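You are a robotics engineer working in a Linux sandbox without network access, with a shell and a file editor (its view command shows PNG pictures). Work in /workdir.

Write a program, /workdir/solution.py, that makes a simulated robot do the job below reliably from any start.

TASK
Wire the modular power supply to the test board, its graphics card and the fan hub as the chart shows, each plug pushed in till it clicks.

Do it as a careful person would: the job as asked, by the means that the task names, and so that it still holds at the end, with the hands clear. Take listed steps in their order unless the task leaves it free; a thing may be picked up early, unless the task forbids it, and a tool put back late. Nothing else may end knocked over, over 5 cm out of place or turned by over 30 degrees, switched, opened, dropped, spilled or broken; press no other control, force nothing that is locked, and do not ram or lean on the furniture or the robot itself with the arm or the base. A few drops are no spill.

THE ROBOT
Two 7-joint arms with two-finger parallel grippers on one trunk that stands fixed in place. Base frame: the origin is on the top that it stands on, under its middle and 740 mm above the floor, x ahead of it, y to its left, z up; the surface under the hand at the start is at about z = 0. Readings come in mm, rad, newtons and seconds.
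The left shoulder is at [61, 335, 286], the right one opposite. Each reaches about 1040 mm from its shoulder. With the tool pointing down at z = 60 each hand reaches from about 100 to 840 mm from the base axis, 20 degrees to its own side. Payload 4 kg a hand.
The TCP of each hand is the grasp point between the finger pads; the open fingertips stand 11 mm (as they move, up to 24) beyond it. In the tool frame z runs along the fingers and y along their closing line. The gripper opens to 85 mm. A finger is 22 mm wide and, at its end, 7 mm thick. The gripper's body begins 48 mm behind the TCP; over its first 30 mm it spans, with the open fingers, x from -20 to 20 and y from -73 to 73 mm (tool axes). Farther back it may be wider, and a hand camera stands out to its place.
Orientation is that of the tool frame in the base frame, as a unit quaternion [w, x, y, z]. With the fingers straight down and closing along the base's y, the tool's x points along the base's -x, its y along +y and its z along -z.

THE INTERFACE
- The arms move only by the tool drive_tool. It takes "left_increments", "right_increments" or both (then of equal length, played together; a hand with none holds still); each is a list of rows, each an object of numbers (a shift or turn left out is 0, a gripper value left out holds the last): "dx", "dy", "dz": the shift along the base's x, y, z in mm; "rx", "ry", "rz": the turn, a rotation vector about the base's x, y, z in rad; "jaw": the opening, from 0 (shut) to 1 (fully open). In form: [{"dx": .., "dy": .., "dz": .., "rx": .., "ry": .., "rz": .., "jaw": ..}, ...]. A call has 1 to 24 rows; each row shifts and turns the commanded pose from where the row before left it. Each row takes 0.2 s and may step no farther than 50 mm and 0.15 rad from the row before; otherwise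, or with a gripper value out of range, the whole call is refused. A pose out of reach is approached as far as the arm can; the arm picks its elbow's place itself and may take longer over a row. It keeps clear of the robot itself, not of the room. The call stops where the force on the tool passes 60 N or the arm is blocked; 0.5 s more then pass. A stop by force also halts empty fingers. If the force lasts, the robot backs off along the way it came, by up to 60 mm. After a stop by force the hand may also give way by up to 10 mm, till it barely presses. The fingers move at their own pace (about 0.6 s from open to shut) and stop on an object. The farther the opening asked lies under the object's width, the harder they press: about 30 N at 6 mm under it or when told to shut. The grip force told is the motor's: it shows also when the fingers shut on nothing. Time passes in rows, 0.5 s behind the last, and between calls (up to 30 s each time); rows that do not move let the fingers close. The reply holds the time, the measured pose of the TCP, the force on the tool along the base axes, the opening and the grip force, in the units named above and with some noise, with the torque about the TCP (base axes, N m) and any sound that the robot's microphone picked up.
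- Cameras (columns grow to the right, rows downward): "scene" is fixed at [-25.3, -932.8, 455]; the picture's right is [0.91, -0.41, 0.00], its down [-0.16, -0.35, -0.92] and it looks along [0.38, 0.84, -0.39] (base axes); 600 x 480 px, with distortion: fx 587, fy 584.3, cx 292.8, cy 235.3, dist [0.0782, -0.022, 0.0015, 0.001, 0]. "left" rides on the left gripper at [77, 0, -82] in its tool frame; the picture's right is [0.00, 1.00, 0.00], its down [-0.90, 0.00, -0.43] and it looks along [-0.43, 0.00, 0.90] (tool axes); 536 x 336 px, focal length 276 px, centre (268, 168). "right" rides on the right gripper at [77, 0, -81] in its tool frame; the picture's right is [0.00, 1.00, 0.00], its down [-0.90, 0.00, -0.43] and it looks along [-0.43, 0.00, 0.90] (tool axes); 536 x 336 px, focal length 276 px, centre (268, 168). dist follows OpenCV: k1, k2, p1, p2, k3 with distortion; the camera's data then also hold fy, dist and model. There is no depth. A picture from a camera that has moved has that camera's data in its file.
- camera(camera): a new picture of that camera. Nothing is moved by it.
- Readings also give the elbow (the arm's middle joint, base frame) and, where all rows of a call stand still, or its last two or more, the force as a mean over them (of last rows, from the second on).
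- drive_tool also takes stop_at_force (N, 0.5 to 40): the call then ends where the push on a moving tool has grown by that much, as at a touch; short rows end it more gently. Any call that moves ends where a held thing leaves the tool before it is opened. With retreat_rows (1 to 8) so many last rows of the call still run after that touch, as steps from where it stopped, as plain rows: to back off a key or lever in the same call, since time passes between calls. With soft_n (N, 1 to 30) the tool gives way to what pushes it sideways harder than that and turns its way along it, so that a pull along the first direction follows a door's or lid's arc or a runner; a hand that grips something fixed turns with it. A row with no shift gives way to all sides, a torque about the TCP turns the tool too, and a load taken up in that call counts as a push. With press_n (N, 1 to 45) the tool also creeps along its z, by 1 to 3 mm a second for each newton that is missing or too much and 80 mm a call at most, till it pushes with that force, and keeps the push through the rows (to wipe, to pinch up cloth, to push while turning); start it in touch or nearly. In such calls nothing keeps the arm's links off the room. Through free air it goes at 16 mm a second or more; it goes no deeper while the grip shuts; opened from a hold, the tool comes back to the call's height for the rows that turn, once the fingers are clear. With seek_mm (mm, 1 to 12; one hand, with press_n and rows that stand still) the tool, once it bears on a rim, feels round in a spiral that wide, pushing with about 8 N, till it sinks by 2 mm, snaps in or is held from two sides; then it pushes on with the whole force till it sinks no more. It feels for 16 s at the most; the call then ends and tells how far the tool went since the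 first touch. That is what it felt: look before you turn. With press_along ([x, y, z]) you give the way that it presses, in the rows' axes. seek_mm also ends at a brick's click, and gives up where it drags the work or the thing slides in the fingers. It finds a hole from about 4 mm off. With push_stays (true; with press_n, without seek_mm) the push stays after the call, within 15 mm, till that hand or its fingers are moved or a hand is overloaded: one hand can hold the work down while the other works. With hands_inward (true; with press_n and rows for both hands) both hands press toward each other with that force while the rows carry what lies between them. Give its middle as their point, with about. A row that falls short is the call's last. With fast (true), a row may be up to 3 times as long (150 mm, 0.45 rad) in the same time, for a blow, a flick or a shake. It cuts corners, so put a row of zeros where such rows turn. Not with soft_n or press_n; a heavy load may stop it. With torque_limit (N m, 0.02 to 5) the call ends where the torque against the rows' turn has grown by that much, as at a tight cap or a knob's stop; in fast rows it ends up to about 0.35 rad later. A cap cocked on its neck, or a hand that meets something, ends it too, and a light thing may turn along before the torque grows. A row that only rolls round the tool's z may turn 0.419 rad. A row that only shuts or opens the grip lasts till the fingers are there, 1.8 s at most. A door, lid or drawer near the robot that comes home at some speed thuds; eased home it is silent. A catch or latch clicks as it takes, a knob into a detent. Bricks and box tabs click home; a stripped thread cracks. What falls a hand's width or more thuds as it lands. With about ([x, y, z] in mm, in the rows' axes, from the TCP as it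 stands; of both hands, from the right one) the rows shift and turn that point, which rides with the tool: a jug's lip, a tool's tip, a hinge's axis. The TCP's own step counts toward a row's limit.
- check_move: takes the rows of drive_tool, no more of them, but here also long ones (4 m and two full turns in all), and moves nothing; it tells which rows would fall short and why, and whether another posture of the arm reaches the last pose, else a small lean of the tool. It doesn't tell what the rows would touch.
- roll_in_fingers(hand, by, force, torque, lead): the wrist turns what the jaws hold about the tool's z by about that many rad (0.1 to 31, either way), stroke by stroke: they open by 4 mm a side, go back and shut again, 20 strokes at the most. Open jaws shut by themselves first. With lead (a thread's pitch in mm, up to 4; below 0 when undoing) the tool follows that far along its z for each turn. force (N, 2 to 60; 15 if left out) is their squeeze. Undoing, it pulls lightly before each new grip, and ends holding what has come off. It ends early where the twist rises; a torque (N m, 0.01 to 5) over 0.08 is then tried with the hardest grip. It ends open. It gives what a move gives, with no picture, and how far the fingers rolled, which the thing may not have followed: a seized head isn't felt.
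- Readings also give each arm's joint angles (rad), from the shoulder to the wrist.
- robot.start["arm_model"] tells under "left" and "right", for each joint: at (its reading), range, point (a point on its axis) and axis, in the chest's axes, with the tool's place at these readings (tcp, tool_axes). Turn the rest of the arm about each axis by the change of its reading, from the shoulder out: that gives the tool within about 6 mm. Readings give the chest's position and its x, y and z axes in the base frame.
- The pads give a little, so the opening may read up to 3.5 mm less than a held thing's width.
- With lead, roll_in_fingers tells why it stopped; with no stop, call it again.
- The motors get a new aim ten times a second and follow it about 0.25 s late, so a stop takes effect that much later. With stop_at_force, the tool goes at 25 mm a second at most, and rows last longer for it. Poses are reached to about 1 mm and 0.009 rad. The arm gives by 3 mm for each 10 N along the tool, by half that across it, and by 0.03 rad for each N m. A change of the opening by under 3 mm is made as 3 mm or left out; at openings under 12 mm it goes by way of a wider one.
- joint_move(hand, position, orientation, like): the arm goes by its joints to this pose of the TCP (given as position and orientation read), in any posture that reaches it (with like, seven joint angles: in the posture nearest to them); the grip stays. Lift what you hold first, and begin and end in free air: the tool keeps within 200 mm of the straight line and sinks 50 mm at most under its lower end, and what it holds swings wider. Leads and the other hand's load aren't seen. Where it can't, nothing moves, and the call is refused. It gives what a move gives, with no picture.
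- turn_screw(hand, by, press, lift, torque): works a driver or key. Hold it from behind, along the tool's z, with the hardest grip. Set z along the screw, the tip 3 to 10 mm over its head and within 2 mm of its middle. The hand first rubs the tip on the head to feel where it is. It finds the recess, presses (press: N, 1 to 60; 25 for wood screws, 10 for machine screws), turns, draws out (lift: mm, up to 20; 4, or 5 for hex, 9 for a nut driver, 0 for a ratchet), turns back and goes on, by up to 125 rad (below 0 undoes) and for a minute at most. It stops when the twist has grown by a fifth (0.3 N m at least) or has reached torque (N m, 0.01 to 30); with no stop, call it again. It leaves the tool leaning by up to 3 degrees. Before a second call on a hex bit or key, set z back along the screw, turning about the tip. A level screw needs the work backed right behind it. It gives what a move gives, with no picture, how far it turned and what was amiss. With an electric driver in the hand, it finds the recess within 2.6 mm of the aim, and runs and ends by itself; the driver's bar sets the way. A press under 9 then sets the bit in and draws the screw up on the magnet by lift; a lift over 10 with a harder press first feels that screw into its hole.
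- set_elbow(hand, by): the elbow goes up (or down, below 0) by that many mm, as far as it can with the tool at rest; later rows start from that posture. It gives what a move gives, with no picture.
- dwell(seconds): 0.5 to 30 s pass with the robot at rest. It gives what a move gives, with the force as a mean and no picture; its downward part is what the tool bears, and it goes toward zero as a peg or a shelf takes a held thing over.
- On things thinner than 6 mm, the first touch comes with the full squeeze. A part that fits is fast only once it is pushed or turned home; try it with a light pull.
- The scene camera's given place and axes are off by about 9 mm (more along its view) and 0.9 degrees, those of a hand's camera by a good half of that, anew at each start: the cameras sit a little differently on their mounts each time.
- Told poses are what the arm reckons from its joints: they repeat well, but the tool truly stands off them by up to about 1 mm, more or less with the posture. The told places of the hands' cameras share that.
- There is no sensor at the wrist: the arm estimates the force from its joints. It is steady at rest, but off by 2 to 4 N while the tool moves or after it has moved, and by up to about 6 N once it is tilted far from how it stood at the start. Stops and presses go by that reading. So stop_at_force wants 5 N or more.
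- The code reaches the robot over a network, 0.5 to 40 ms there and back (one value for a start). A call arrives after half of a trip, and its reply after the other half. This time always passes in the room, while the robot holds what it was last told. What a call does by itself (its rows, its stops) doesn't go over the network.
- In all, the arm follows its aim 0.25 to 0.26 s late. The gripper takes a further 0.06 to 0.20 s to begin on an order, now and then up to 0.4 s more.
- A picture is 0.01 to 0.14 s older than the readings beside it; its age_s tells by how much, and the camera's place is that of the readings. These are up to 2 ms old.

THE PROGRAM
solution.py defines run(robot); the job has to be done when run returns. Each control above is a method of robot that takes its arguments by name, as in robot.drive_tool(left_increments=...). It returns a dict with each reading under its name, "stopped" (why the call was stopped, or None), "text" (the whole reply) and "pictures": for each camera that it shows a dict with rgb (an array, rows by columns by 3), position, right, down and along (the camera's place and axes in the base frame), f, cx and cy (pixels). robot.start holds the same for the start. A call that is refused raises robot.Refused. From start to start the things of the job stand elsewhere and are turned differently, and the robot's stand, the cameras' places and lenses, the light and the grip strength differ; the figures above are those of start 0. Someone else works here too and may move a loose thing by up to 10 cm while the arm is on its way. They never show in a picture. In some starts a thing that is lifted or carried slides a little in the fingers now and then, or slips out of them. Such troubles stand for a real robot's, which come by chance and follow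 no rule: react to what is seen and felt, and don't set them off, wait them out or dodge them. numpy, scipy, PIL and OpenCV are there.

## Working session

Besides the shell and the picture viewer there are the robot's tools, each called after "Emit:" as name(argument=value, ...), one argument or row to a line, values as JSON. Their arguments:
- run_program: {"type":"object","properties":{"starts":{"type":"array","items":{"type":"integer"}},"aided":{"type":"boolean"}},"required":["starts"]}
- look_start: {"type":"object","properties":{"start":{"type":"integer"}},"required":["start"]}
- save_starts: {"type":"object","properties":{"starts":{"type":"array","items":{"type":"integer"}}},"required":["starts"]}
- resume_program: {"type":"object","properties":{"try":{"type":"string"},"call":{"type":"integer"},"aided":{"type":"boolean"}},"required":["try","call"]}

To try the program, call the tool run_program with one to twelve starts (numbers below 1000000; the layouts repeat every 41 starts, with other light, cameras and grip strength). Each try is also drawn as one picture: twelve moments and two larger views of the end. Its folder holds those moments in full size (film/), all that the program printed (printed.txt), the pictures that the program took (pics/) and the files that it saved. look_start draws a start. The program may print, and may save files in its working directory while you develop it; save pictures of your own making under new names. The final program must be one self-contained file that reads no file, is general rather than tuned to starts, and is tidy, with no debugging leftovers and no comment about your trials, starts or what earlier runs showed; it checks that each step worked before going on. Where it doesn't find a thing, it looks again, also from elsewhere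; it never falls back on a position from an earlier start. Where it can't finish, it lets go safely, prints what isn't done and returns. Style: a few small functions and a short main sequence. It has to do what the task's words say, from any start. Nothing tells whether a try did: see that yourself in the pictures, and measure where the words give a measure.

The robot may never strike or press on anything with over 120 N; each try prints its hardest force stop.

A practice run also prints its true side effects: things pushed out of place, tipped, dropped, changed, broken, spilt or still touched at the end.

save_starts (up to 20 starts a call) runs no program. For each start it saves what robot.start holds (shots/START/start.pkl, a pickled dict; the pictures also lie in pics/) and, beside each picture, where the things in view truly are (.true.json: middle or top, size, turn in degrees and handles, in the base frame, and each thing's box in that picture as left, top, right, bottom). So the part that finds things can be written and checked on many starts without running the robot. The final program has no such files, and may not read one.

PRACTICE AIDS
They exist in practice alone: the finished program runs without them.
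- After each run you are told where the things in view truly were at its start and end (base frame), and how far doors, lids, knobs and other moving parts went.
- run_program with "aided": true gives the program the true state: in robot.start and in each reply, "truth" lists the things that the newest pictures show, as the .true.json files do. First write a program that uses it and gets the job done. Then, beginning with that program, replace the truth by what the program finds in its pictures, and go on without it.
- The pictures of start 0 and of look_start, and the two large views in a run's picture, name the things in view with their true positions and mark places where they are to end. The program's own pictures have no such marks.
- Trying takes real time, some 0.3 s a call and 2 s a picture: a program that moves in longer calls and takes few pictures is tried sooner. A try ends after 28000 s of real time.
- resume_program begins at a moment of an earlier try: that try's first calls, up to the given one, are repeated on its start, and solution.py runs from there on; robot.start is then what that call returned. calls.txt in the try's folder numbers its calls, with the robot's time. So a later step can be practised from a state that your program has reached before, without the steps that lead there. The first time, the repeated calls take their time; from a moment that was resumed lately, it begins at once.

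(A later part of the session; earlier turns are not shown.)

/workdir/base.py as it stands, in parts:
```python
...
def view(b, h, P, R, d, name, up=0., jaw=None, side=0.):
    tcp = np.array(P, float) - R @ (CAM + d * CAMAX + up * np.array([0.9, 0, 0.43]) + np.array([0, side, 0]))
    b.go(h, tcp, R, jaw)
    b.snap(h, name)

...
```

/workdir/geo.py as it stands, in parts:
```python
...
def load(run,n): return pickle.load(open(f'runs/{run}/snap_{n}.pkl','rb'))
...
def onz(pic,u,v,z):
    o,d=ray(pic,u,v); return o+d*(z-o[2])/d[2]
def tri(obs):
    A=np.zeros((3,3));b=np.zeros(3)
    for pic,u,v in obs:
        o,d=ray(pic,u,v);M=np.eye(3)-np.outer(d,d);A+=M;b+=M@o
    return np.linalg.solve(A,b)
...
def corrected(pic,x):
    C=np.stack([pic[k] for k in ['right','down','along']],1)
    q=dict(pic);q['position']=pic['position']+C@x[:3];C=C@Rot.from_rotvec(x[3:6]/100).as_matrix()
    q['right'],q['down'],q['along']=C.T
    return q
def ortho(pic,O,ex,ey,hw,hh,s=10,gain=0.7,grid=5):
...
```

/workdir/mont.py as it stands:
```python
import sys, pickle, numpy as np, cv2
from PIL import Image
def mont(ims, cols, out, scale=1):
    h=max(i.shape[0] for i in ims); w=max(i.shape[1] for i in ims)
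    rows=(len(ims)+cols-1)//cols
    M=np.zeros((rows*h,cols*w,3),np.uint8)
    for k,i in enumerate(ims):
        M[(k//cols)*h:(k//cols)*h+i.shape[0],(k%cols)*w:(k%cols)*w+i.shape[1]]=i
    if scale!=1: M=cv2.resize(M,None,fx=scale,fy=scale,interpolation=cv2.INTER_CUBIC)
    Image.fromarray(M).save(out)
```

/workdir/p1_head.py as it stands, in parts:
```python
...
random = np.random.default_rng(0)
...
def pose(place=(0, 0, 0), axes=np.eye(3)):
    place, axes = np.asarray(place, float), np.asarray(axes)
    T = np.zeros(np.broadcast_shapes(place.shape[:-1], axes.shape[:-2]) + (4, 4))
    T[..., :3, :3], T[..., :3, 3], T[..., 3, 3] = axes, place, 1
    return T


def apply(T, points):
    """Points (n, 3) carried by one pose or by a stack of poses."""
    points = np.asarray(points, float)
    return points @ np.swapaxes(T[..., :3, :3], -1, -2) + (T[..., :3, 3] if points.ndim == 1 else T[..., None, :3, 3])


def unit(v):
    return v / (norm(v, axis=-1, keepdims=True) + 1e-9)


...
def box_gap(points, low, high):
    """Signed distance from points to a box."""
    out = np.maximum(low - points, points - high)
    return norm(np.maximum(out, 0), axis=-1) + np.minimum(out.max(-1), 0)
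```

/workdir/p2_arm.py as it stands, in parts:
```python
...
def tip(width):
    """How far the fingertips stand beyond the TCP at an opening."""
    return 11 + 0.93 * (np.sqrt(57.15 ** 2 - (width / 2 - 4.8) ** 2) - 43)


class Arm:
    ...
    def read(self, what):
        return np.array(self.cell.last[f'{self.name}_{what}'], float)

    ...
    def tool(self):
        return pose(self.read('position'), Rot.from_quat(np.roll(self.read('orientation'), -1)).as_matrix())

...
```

View /workdir/v/a.png

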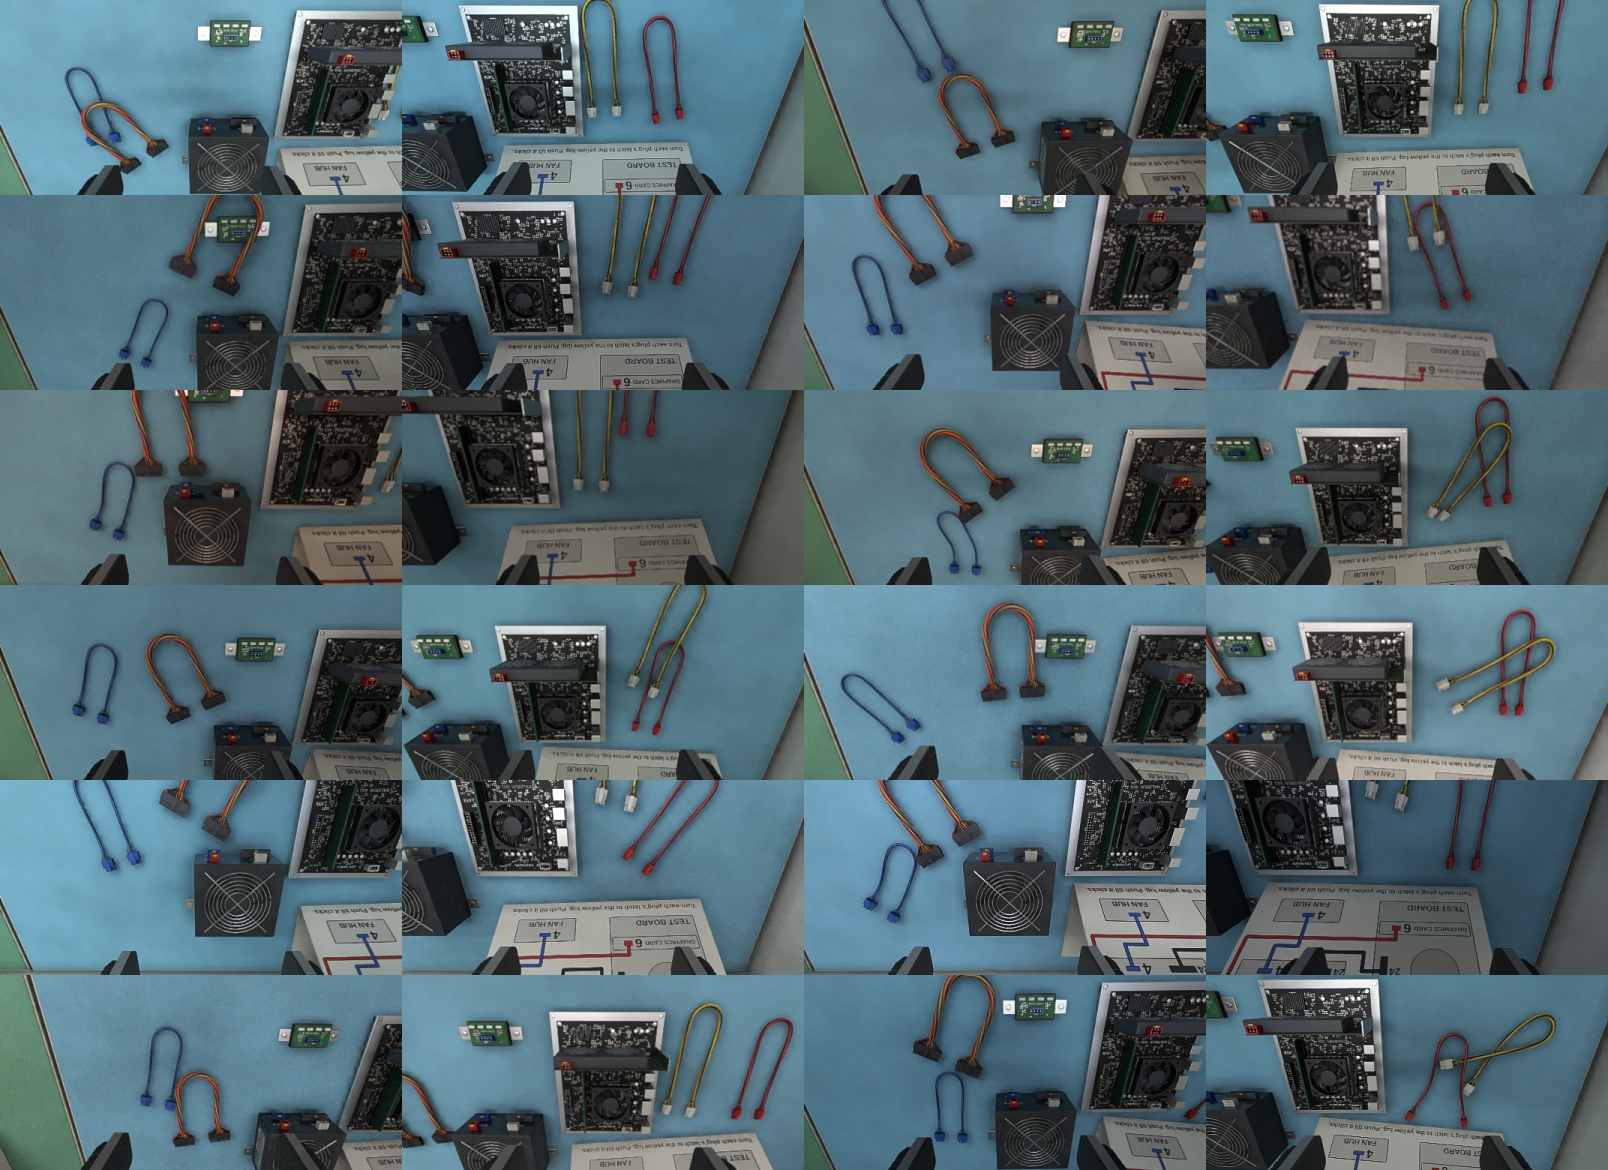

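```bash
cd /workdir && cat > p3_vision.py <<'E'


# ---------------------------------------------------------------- seeing

# Log ratios red/green and blue/green and log brightness, each against the mat: means, then spreads.
COLOURS = {'black': ([0.35, -0.12, -0.9], [0.12, 0.08, 0.35]), 'blue': ([-0.1, 0.55, -0.8], [0.15, 0.15, 0.4]),
           'white': ([0.36, -0.18, 0.15], [0.1, 0.08, 0.25]), 'red': ([1.4, -0.1, -1.1], [0.35, 0.15, 0.5]),
           'yellow': ([0.6, -0.8, -0.3], [0.2, 0.3, 0.45]), 'green': ([-0.1, -0.5, -0.4], [0.15, 0.15, 0.4]),
           'any': ([0, 0, 0], [9, 9, 9])}


def box(colour, x, y, z):
    return Record(colour=colour, low=np.array([min(x), min(y), min(z)], float), high=np.array([max(x), max(y), max(z)], float))


def ray_hits(origin, ways, part):
    """How many times its own length each ray goes till it enters a box; infinite where it misses."""
    ways = 1 / (ways + np.float32(1e-9))
    a, b = (part.low - origin).astype('f') * ways, (part.high - origin).astype('f') * ways
    near, far = np.minimum(a, b), np.maximum(a, b)
    near, far = np.maximum(np.maximum(near[..., 0], near[..., 1]), near[..., 2]), np.minimum(np.minimum(far[..., 0], far[..., 1]), far[..., 2])
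    return np.where((near < far) & (near > 0), near, np.inf)


class Shape:
    """A thing made of boxes, sampled along the rims of its faces and all over them."""

    def __init__(self, parts, step):
        self.parts, self.colours = parts, sorted({part.colour for part in parts})
        rows = []
        for part, (k, i, j), side in itertools.product(parts, ((0, 1, 2), (1, 2, 0), (2, 0, 1)), (0, 1)):
            size, e = part.high - part.low, np.eye(3)
            corner, normal = part.low + side * size * e[k], (2 * side - 1) * e[k]
            spread = lambda axis, gap: (np.arange(n := int(np.ceil(size[axis] / gap))) + 0.5)[:, None] / n * size * e[axis]
            tail = lambda along, area: [*along, *normal, area, self.colours.index(part.colour)]
            for a, b in ((i, j), (j, i)):
                line = spread(a, step)
                rows += [[*(corner + p + end * size * e[b]), *tail(size * e[a] / len(line), 0)] for p in line for end in (0, 1)]
            if part.colour != 'any':
                grid = (spread(i, 1.3 * step)[:, None] + spread(j, 1.3 * step)).reshape(-1, 3)
                rows += [[*(corner + p), *tail([0, 0, 0], size[i] * size[j] / len(grid))] for p in grid]
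        rows = np.array(rows, 'f')
        rows = rows[np.all([box_gap(rows[:, :3] + 0.1 * rows[:, 6:9], part.low, part.high) > -0.01 for part in parts], 0)]
        self.points, self.along, self.normals, self.areas, self.layers = rows[:, :3], rows[:, 3:6], rows[:, 6:9], rows[:, 9], rows[:, 10]
        self.middle = self.points.mean(0)

    def facing(self, eyes):
        """How squarely each sample is seen from each eye; zero where it is turned away or hidden."""
        ways = (self.points - eyes[:, None]).astype('f')
        clear = np.all([ray_hits(eyes[:, None], ways, part) > 0.999 for part in self.parts], 0)
        return np.maximum(-(unit(ways) * self.normals).sum(-1), 0) * clear


class View:
    """A picture, ready for shapes to be held against it. `known` lists the poses and boxes of what else is in it."""

    def __init__(self, picture, mount, tint, known=()):
        self.camera = pose(picture['position'], np.stack([picture[k] for k in ('right', 'down', 'along')], 1)) @ mount
        self.focus, self.centre, self.rgb, self.maps = picture['f'], (picture['cx'], picture['cy']), picture['rgb'], {}
        image = cv2.GaussianBlur(self.rgb.astype('f'), (0, 0), 0.7)
        self.tones = tones(image) - np.r_[tint, 0].astype('f')
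        mat = norm(self.tones[..., :2], axis=-1) < 0.1
        self.tones[..., 2] -= np.median(self.tones[..., 2][mat]) if mat.mean() > 0.04 else np.percentile(self.tones[..., 2], 75)
        dx, dy = cv2.Scharr(image, -1, 1, 0) / 32, cv2.Scharr(image, -1, 0, 1) / 32
        edges = np.dstack([(dy * dy - dx * dx).mean(2), -2 * (dx * dy).mean(2)])
        self.edges = edges / (cv2.dilate(norm(edges, axis=2), np.ones((5, 5))) + (1 + 0.015 * image.mean(2)) ** 2)[..., None]
        self.depth, self.behind = np.full(mat.shape, 1e4, 'f'), np.full(mat.shape, -1)
        rays = self.rays(*np.meshgrid(np.arange(mat.shape[1]), np.arange(mat.shape[0])))
        for T, parts in known:
            eye, ways = apply(inv(T), self.camera[:3, 3]), (rays @ T[:3, :3]).astype('f')
            for part in parts:
                depth = ray_hits(eye, ways, part)
                self.behind[depth < self.depth] = list(COLOURS).index(part.colour)
                self.depth = np.minimum(self.depth, depth)

    def rays(self, u, v):
        return np.stack([(u - self.centre[0]) / self.focus, (v - self.centre[1]) / self.focus, np.ones_like(u)], -1) @ self.camera[:3, :3].T

    def evidence(self, colour):
        """From -1 to 1, how much each pixel speaks for a new thing of that colour."""
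        mean, spread = np.array(COLOURS[colour], 'f')
        likeness = np.tanh(2 - (((self.tones - mean) / spread) ** 2).sum(2) / 3)
        return np.where(self.behind == list(COLOURS).index(colour), np.minimum(likeness, 0), likeness)

    def layer(self, colour, blur):
        if (colour, blur) not in self.maps:
            layer = np.dstack([self.edges, self.evidence(colour)])
            layer = cv2.GaussianBlur(layer, (0, 0), blur) * np.float32([np.hypot(1, blur), np.hypot(1, blur), 1]) if blur else layer
            self.maps[colour, blur] = np.dstack([layer, self.depth])
        return self.maps[colour, blur]

    def score(self, shape, poses, blur):
        """How well the shape matches at groups of near poses (groups, n, 4, 4): by edges, by colour, and the most these could be."""
        local = (inv(self.camera) @ poses).astype('f')
        facing = shape.facing(inv(local[:, 0])[:, :3, 3])
        used = facing.any(0)
        facing, areas, layers = facing[:, None, used], shape.areas[used], shape.layers[used]
        x, y, z = np.moveaxis(local[..., :3, :3] @ shape.points[used].T + local[..., :3, 3:], 2, 0)
        tx, ty, tz = np.moveaxis(local[..., :3, :3] @ shape.along[used].T, 2, 0)
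        far = np.median(z)
        z = np.maximum(z, 1)
        x, y = x / z, y / z
        tx, ty = tx - x * tz, ty - y * tz
        u, v = x * self.focus + self.centre[0], y * self.focus + self.centre[1]
        height, width = self.depth.shape
        pixels = round(2 * blur * self.focus / max(far, 60)) / 2
        maps = np.vstack([self.layer(colour, pixels) for colour in shape.colours])
        seen = cv2.remap(maps, u.reshape(-1, len(areas)), (v + layers * height).reshape(-1, len(areas)), cv2.INTER_LINEAR).reshape(*u.shape, 4)
        shown = (u > 0) & (u < width - 1) & (v > 0) & (v < height - 1) & (z < seen[..., 3] + 3)
        length = np.sqrt(tx * tx + ty * ty) + np.float32(1e-6)
        rims, faces = shown * np.minimum(5 * facing, 1), shown * facing * areas
        return np.stack([(rims * (seen[..., 0] * (tx * tx - ty * ty) + seen[..., 1] * 2 * tx * ty) / length).sum(-1), (faces * seen[..., 2]).sum(-1),
                         (rims * length).sum(-1), faces.sum(-1)])


def tones(image):
    red, green, blue = np.moveaxis(np.log(image + np.float32(6)), -1, 0)
    return np.dstack([red - green, blue - green, green])


def mat_tint(rgb):
    """The commonest colour in a picture of the mat."""
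    ratios = tones(cv2.blur(rgb.astype('f'), (5, 5)))[..., :2].reshape(-1, 2)[::7]
    ratios = ratios[ratios[:, 1] - ratios[:, 0] > np.median(ratios[:, 1] - ratios[:, 0])]
    return np.median(ratios, 0)


def nudge(steps, pivot):
    """Poses that shift by steps[..., :3] and turn by steps[..., 3:] degrees about a pivot."""
    axes = Rot.from_rotvec(steps[..., 3:].reshape(-1, 3), degrees=True).as_matrix().reshape(*steps.shape[:-1], 3, 3)
    return pose(steps[..., :3] + pivot - axes @ pivot, axes)


def fit(shape, views, seeds, spread, blurs, penalty=lambda poses: 0, keep=1):
    """Climbs from seed poses to those where the shape matches best, by ever smaller random steps, one round for each blur."""
    seeds, spread = np.reshape(seeds, (-1, 4, 4)), np.array(spread, float)
    worth = lambda poses, blur: np.tensordot([1, COLOUR_WEIGHT, 0, 0], sum(view.score(shape, poses, blur) for view in views), 1) - penalty(poses)
    counts = np.geomspace(len(seeds), min(keep, len(seeds)), len(blurs)).round().astype(int)
    for blur, count in zip(blurs, counts):
        if count < len(seeds):
            seeds = seeds[np.argsort(-worth(seeds[:, None], blur)[:, 0])[:count]]
        steps = random.normal(size=(count, int(np.clip(400 / count, 12, 60)), 6)) * spread * (blur + 0.15)
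        steps = np.concatenate([0 * steps[:, :1], steps, -steps], 1)
        ranks = np.argsort(np.argsort(-worth(seeds[:, None] @ nudge(steps, shape.middle), blur)))
        weights = 0.6 ** (ranks * 25 / steps.shape[1])
        seeds = seeds @ nudge((weights[..., None] * steps).sum(1) / weights.sum(1)[:, None], shape.middle)
    worths = worth(seeds[:, None], 0)[:, 0]
    return seeds[np.argsort(-worths)], np.sort(worths)[::-1]


COLOUR_WEIGHT = 0.15


def fading(first, rounds):
    return np.geomspace(first + 0.1, 0.1, rounds) - 0.1


def pads(width):
    return [box('any', (-11, 11), (side * width / 2, side * (width / 2 + 7.3)), (tip(width) - 37.5, tip(width))) for side in (-1, 1)]
E
cat > lib.py <<'E'
import pickle, glob, time, sys
for _p in ('p1_head.py','p2_arm.py','p3_vision.py','p4_things.py'):
    try: exec(open('/workdir/'+_p).read())
    except FileNotFoundError: pass
from mont import mont
np.set_printoptions(suppress=True, precision=2, linewidth=200)
def snap(run, n):
    return pickle.load(open(glob.glob(f'/workdir/runs/{run}/snap_{n:03d}.pkl' if isinstance(n,int) else f'/workdir/runs/{run}/snap_{n}.pkl')[0], 'rb'))
def tool_of(s, cam=None):
    cam=cam or s['cam']; r=s['reading']
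    return pose(r[cam+'_position'], Rot.from_quat(np.roll(r[cam+'_orientation'],-1)).as_matrix())
def six(T): return np.r_[T[:3,3], np.degrees(Rot.from_matrix(T[:3,:3]).as_rotvec())]
def project(view,P):
    q=apply(inv(view.camera),np.atleast_2d(P)); return q[:,:2]/q[:,2:]*view.focus+view.centre
def draw(view, items, centre=None, half=60, s=4, gamma=0.7, hw=None):
    """items: (shape, T[, colour])"""
    c=project(view, centre)[0] if centre is not None else np.array(view.centre)
    hw=hw or half
    M=np.array([[s,0,(hw-c[0])*s],[0,s,(half-c[1])*s]],float)
    im=cv2.warpAffine(view.rgb,M,(int(2*hw*s),int(2*half*s)),flags=cv2.INTER_CUBIC)
    im=(255*(im/255.)**gamma).astype(np.uint8)
    for it in items:
        sh,T=it[:2]; col=it[2] if len(it)>2 else (0,255,0)
        f=sh.facing(apply(inv(T),view.camera[:3,3])[None])[0]
        m=(f>0.02)&(sh.areas==0)
        for p in project(view,apply(T,sh.points[m])):
            q=(M@np.r_[p,1]).round().astype(int)
            if abs(q).max()<1e4: cv2.circle(im,tuple(int(k) for k in q),1,col,-1)
    return im
ST=[0,3,5,9,12,14,17,20,21,25,26,38]
E
python3 - <<'E'
exec(open('/workdir/lib.py').read())
s=snap('005_start10','b0'); print(s.keys(), [k for k in s.get('reading',{})][:30])
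x=np.load('/workdir/cal10r.npy'); M=pose(x[:3],Rot.from_rotvec(x[3:]/100).as_matrix()); print(six(M))
t=time.time(); v=View(s['pic'],M,mat_tint(s['pic']['rgb'])); print(time.time()-t)
T=tool_of(s,'right'); w=s['reading']['right_width']; print(w)
sh=Shape(pads(w),2.)
t=time.time(); P,W=fit(sh,[v],T,[1,1,1,.5,.5,.5],fading(3,20)); print(time.time()-t, six(inv(T)@P[0]),W)
mont([draw(v,[(sh,T)],apply(T,[0,0,-15]),60,3,0.6,260),draw(v,[(sh,P[0])],apply(T,[0,0,-15]),60,3,0.6,260)],1,'/workdir/v/a.png')
E
```

```text
dict_keys(['pic', 'reading']) ['stopped', 'text', 'taken']
[-0.03  6.47  2.88 -0.17  0.54 -0.22]
0.035222530364990234Traceback (most recent call last):
  File "<stdin>", line 5, in <module>
  File "<string>", line 11, in tool_of
KeyError: 'right_position'
```

View /workdir/v/a.png

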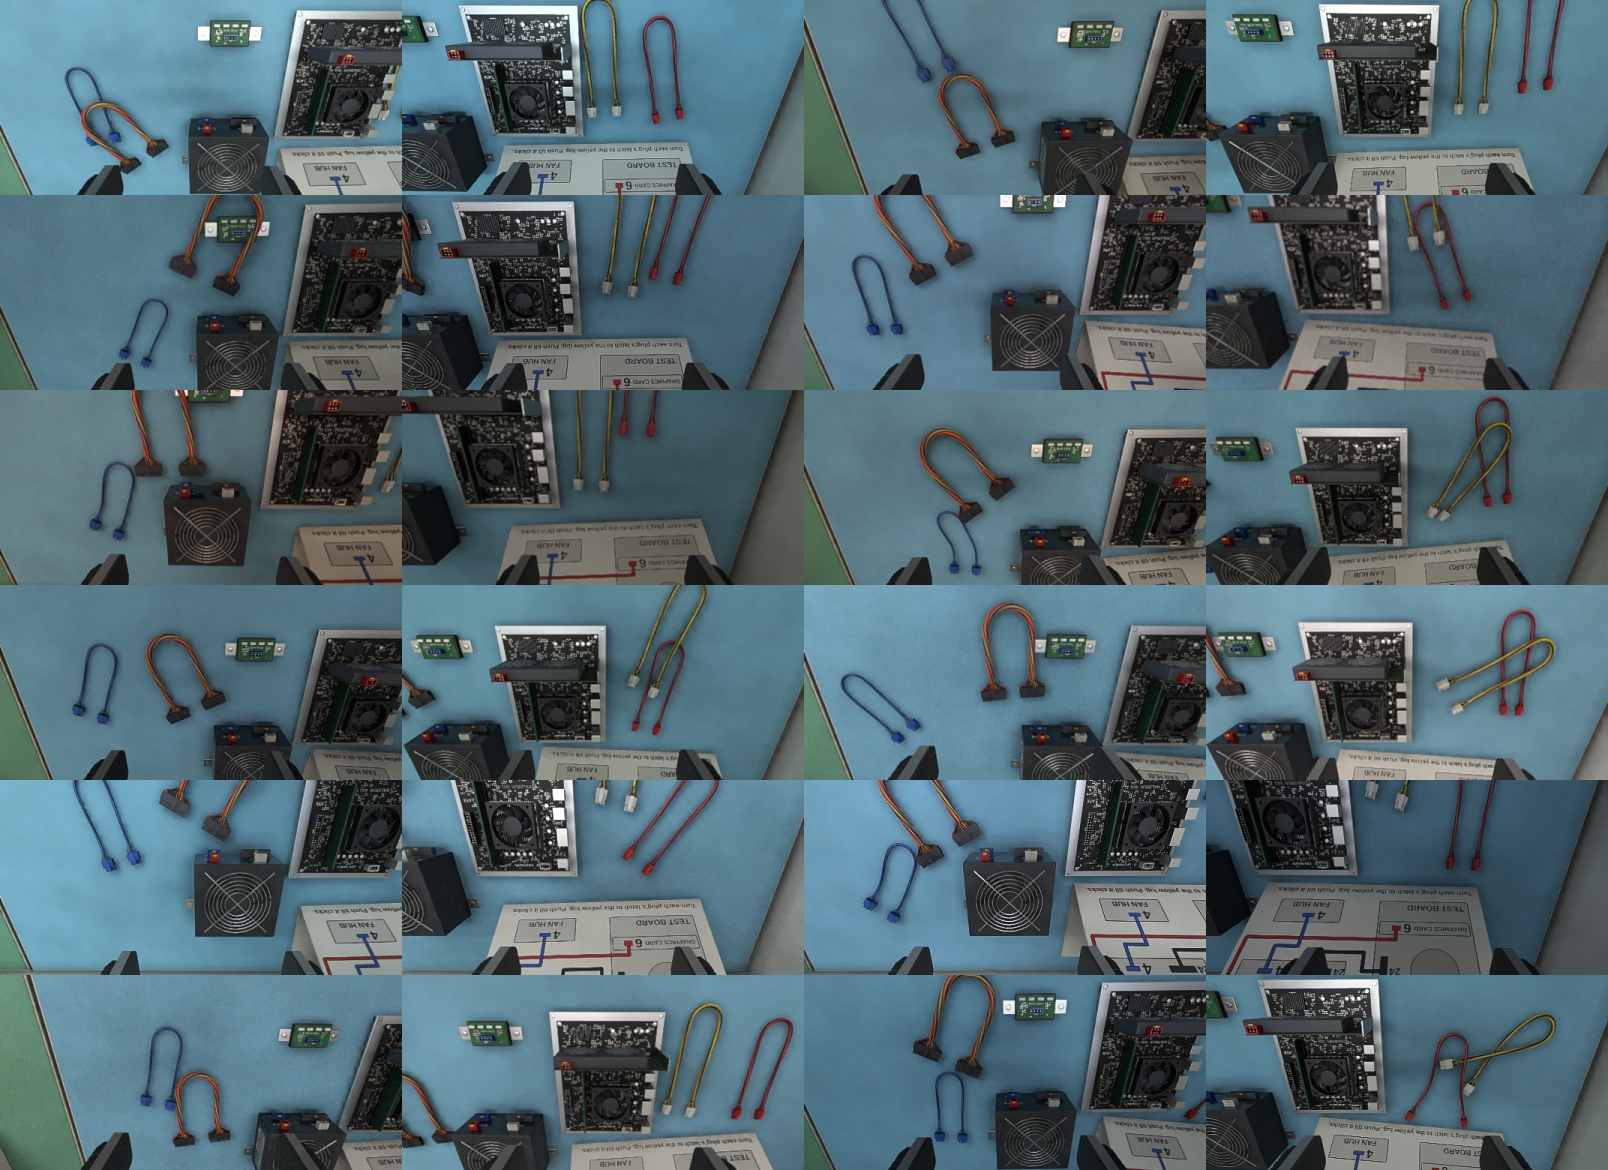

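```bash
cd /workdir && cat > t1.py <<'E'
exec(open('/workdir/lib.py').read())
ims=[]
for st in (0,9,12):
  for ns in ((2,3,4),(7,8,9)):
    for n in ns:
        s=snap(f'012_start{st}',n); v=View(s['pic'],np.eye(4),mat_tint(s['pic']['rgb']))
        T=tool_of(s); w=s['reading'][s['cam']+'_width']
        sh=Shape(pads(w),2.)
        t=time.time(); P,W=fit(sh,[v],T@nudge(random.normal(size=(12,6))*[4,4,4,0,0,0],np.zeros(3)),[1,1,1,.3,.3,.3],fading(2,24),penalty=lambda P:((Rot.from_matrix((inv(T)@P)[...,:3,:3].reshape(-1,3,3)).magnitude().reshape(P.shape[:-2])*57.3/0.6)**2)*1.0)
        mount=inv(v.camera)@T@inv(P[0])@v.camera
        sc=v.score(sh,P[None,:1],0).ravel()
        print(st,n,round(time.time()-t,2),six(inv(T)@P[0]),six(mount),(sc[0]/sc[2]).round(2), six(inv(T)@v.camera)[:3])
        if st==0 and n<5: ims.append(draw(v,[(sh,P[0])],apply(T,[0,0,-15]),55,3,0.6,200))
mont(ims,1,'/workdir/v/a.png')
E
python3 t1.py
```

```text
0 2 0.26 [-5.37 -4.88  7.87 -0.25  0.04  0.17] [ 5.04 -1.56 -9.38 -0.04 -0.16 -0.26] 0.33 [ 77.2    0.95 -81.81]
0 3 0.22 [-5.25 -4.68  8.48 -0.07 -0.31  0.2 ] [  4.51  -0.48 -10.11   0.31   0.02  -0.21] 0.45 [ 77.41   1.18 -81.51]
0 4 0.22 [-7.12 -5.03 10.46 -0.35 -0.38 -0.17] [  5.85  -1.13 -12.7    0.38  -0.39   0.01] 0.49 [ 77.41   1.18 -81.61]
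0 7 0.24 [-1.77  0.48  3.75 -0.34  0.04  0.33] [-0.43 -0.05 -4.13 -0.04 -0.16 -0.45] 0.35 [ 76.24   0.58 -82.21]
0 8 0.22 [-1.59  0.53  3.95 -0.29  0.02  0.38] [-0.6   0.22 -4.24 -0.02 -0.1  -0.46] 0.45 [ 76.29   0.67 -82.31]
0 9 0.22 [-2.76  0.5   5.03 -0.31 -0.36  0.21] [-0.33  0.37 -5.94  0.36 -0.19 -0.33] 0.42 [ 76.29   0.67 -82.31]
9 2 0.22 [-0.75 -6.79 10.91  0.27 -0.13  0.02] [  6.34   4.28 -10.26   0.13   0.25   0.1 ] 0.33 [ 77.02   1.04 -82.19]
9 3 0.21 [-3.17 -6.9  10.92  0.19 -0.14  0.38] [  6.08   2.07 -11.34   0.14   0.34  -0.26] 0.38 [ 77.02   1.19 -82.19]
9 4 0.21 [-5.13 -7.24 13.04  0.12 -0.43  0.11] [  6.9    1.86 -14.23   0.43   0.16  -0.04] 0.49 [ 77.02   1.19 -82.19]
9 7 0.22 [-4.97  6.07 13.81 -0.4  -0.    0.19] [ -5.65   1.48 -14.65   0.    -0.28  -0.35] 0.32 [ 74.73   0.62 -78.99]
9 8 0.21 [-5.52  6.75  5.    0.01  0.19  0.51] [-7.47 -3.14 -6.76 -0.19  0.23 -0.46] 0.24 [ 74.73   0.62 -78.99]
9 9 0.21 [-8.58  6.27 15.43 -0.24 -0.06  0.09] [ -5.98  -0.96 -17.69   0.06  -0.18  -0.19] 0.43 [ 74.73   0.62 -79.09]
12 2 0.23 [-0.97  0.91  0.32 -0.54  0.17  0.48] [-0.78 -1.06 -0.61 -0.17 -0.28 -0.67] 0.36 [ 76.14   0.5  -82.18]
12 3 0.21 [-0.64  0.83  0.23 -0.66  0.06  0.2 ] [-0.14 -0.59 -0.45 -0.06 -0.51 -0.47] 0.42 [ 76.05   0.45 -82.18]
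12 4 0.22 [-1.74  0.82  1.38 -0.51 -0.03  0.11] [-0.23 -0.92 -2.02  0.03 -0.41 -0.32] 0.36 [ 76.14   0.5  -82.18]
12 7 0.23 [ 0.26  5.27  2.19 -0.01 -0.03 -0.03] [-5.22  1.23 -1.89  0.03 -0.02  0.02] 0.34 [ 75.95  -0.01 -82.15]
12 8 0.21 [-2.39  5.32  2.96  0.11 -0.1  -0.06] [-5.39 -0.72 -3.75  0.1   0.07  0.1 ] 0.43 [ 76.04  -0.06 -82.05]
12 9 0.21 [-3.82  5.55  4.43  0.19 -0.14  0.1 ] [-5.98 -1.28 -5.7   0.14  0.22 -0.01] 0.45 [ 76.04  -0.06 -82.05]
```

View /workdir/v/a.png

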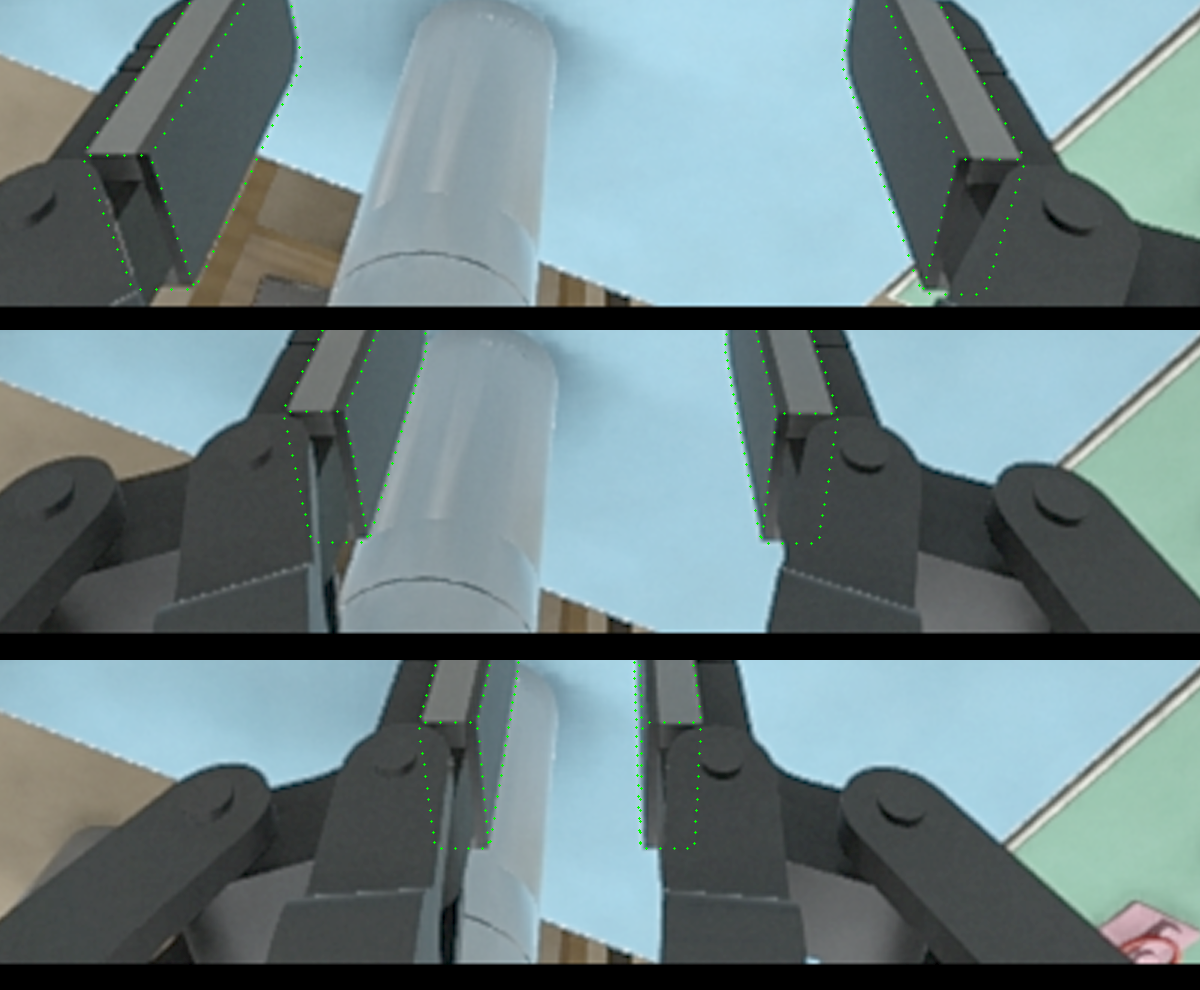

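```bash
cd /workdir && cat > t2.py <<'E'
exec(open('/workdir/lib.py').read())
from geo import ortho, corrected
x=np.load('cal10r.npy')
P={n:corrected(snap('005_start10',n)['pic'],x) for n in ['b24_0','b24_1','b24_2','gpu0','gpu1','gpu2','b8_0','b8_1','b8_2']}
ims=[]
for n,p in P.items():
    print(n,p['position'],p['along'])
    ims.append((255*(p['rgb']/255.)**0.6).astype(np.uint8))
mont(ims,3,'v/a.png')
E
python3 t2.py
```

```text
b24_0 [418.76  -8.31 190.9 ] [-0.    0.01 -1.  ]
b24_1 [393.24  15.51 193.12] [-0.01  0.02 -1.  ]
b24_2 [391.7  -83.86 176.41] [-0.    0.58 -0.81]
gpu0 [330.38  13.89 241.75] [ 0.01  0.01 -1.  ]
gpu1 [226.88  14.97 220.63] [ 0.72  0.   -0.7 ]
gpu2 [307.83 -64.7  219.38] [-0.01  0.71 -0.7 ]
b8_0 [441.91 115.03 180.07] [ 0.27  0.01 -0.96]
b8_1 [392.94 114.7  163.31] [ 0.58  0.01 -0.81]
b8_2 [443.    83.06 210.66] [ 0.09  0.3  -0.95]
```

View /workdir/v/a.png

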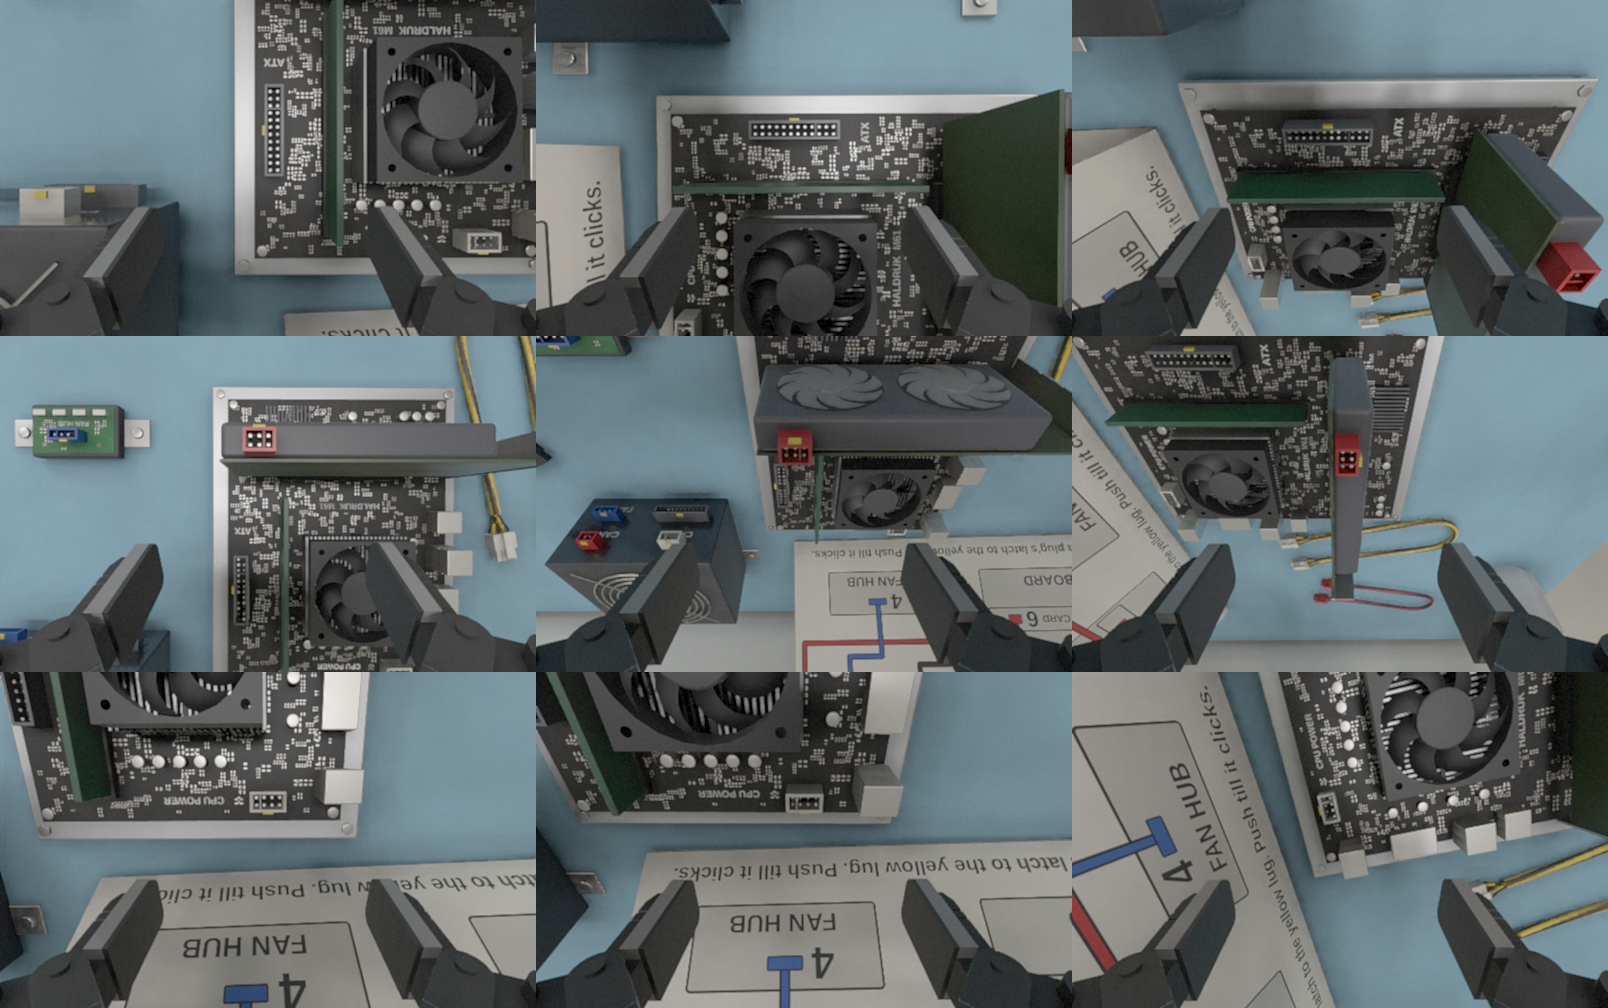

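```bash
cd /workdir && cat > t2.py <<'E'
exec(open('/workdir/lib.py').read())
from geo import ortho, corrected, tri, onz
x=np.load('cal10r.npy')
P={n:corrected(snap('005_start10',n)['pic'],x) for n in ['b24_0','b24_1','b24_2','gpu0','gpu1','gpu2','b8_0','b8_1','b8_2']}
def T(name,*o): print(name,tri([(P[n],u,v) for n,u,v in o]))
T('plate +x-y',('b24_0',236,273),('b24_1',121,96),('b24_2',107,83),('b8_0',39,165))
T('plate -x-y',('gpu0',213,51),('b24_2',525,79))
T('plate +x+y',('b8_0',357,165),('b8_1',354,149),('b8_2',243,203))
print(onz(P['gpu0'],453,52,8))
T('pcb +x-y',('b24_0',255,258),('b24_1',135,114),('b24_2',128,111))
T('ram +x',('b24_0',341,245),('b24_1',137,188),('b24_2',156,199))
T('ram -x',('b24_1',395,189),('b24_2',372,198),('gpu0',286,162))
T('cool -x-y',('b24_0',376,37),('b24_1',340,220),('gpu0',309,205))
T('cool +x-y',('b24_0',376,183),('b24_1',198,220),('b8_0',89,52),('b8_1',76,77))
T('cool +x+y',('b8_0',263,52),('b8_1',263,78))
T('io +x+y',('b8_0',363,131),('b8_1',363,143),('b8_2',294,206))
T('io2 +x+y',('b8_0',358,57),('b8_1',365,61),('b8_2',366,171))
T('shroud -x-y',('gpu0',222,88),('gpu1',220,84))
T('shroud -x+y',('gpu0',495,88),('gpu1',516,78))
T('gpcb -y',('gpu0',220,124),('gpu1',220,116),('b24_1',527,90))
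T('bracket',('gpu0',535,100),('gpu2',281,238))
E
python3 t2.py; python3 - <<'E'
exec(open('/workdir/lib.py').read())
from geo import ortho, corrected, tri, onz
x=np.load('/workdir/cal10r.npy')
P={n:corrected(snap('005_start10',n)['pic'],x) for n in ['hub0','hub1','hub2','hub3','psu0','psu1','psu2','psu3']}
ims=[]
for n in ('hub0','hub1','hub2','hub3'): print(n,P[n]['position']); ims.append(ortho(P[n],[272,-143,13],[0,1,0],[1,0,0],66,36,6,0.7,10))
for n in ('psu0','psu2'): print(n,P[n]['position']); ims.append(ortho(P[n],[443,-141,45],[0,-1,0],[0,0,-1],80,45,5,0.5,10))
mont(ims,2,'/workdir/v/a.png')
E
```

```text
plate +x-y [487.68 -28.02  10.47]
plate -x-y [234.85 -29.95   9.78]
plate +x+y [489.21 173.7    6.1 ]
[232.56 172.92   8.  ]
pcb +x-y [474.66 -14.66  20.07]
ram +x [458.38  29.09  51.31]
ram -x [327.46  28.53  51.82]
cool -x-y [356.3   43.41  59.92]
cool +x-y [426.22  43.82  59.45]
cool +x+y [426.86 113.71  56.43]
io +x+y [452.12 155.1   64.91]
io2 +x+y [417.85 142.61  77.67]
shroud -x-y [291.82  -7.27 104.04]
shroud -x+y [289.64 131.48 100.69]
gpcb -y [309.33  -8.44 104.73]
bracket [291.32 170.51  82.37]
hub0 [ 240.58 -144.7   153.26]
hub1 [ 295.89 -145.29  154.26]
hub2 [ 245.54 -191.88  145.93]
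hub3 [ 300.52 -195.34  153.13]
psu0 [ 283.33 -146.    137.38]
psu2 [ 338.01 -148.63  190.46]
```

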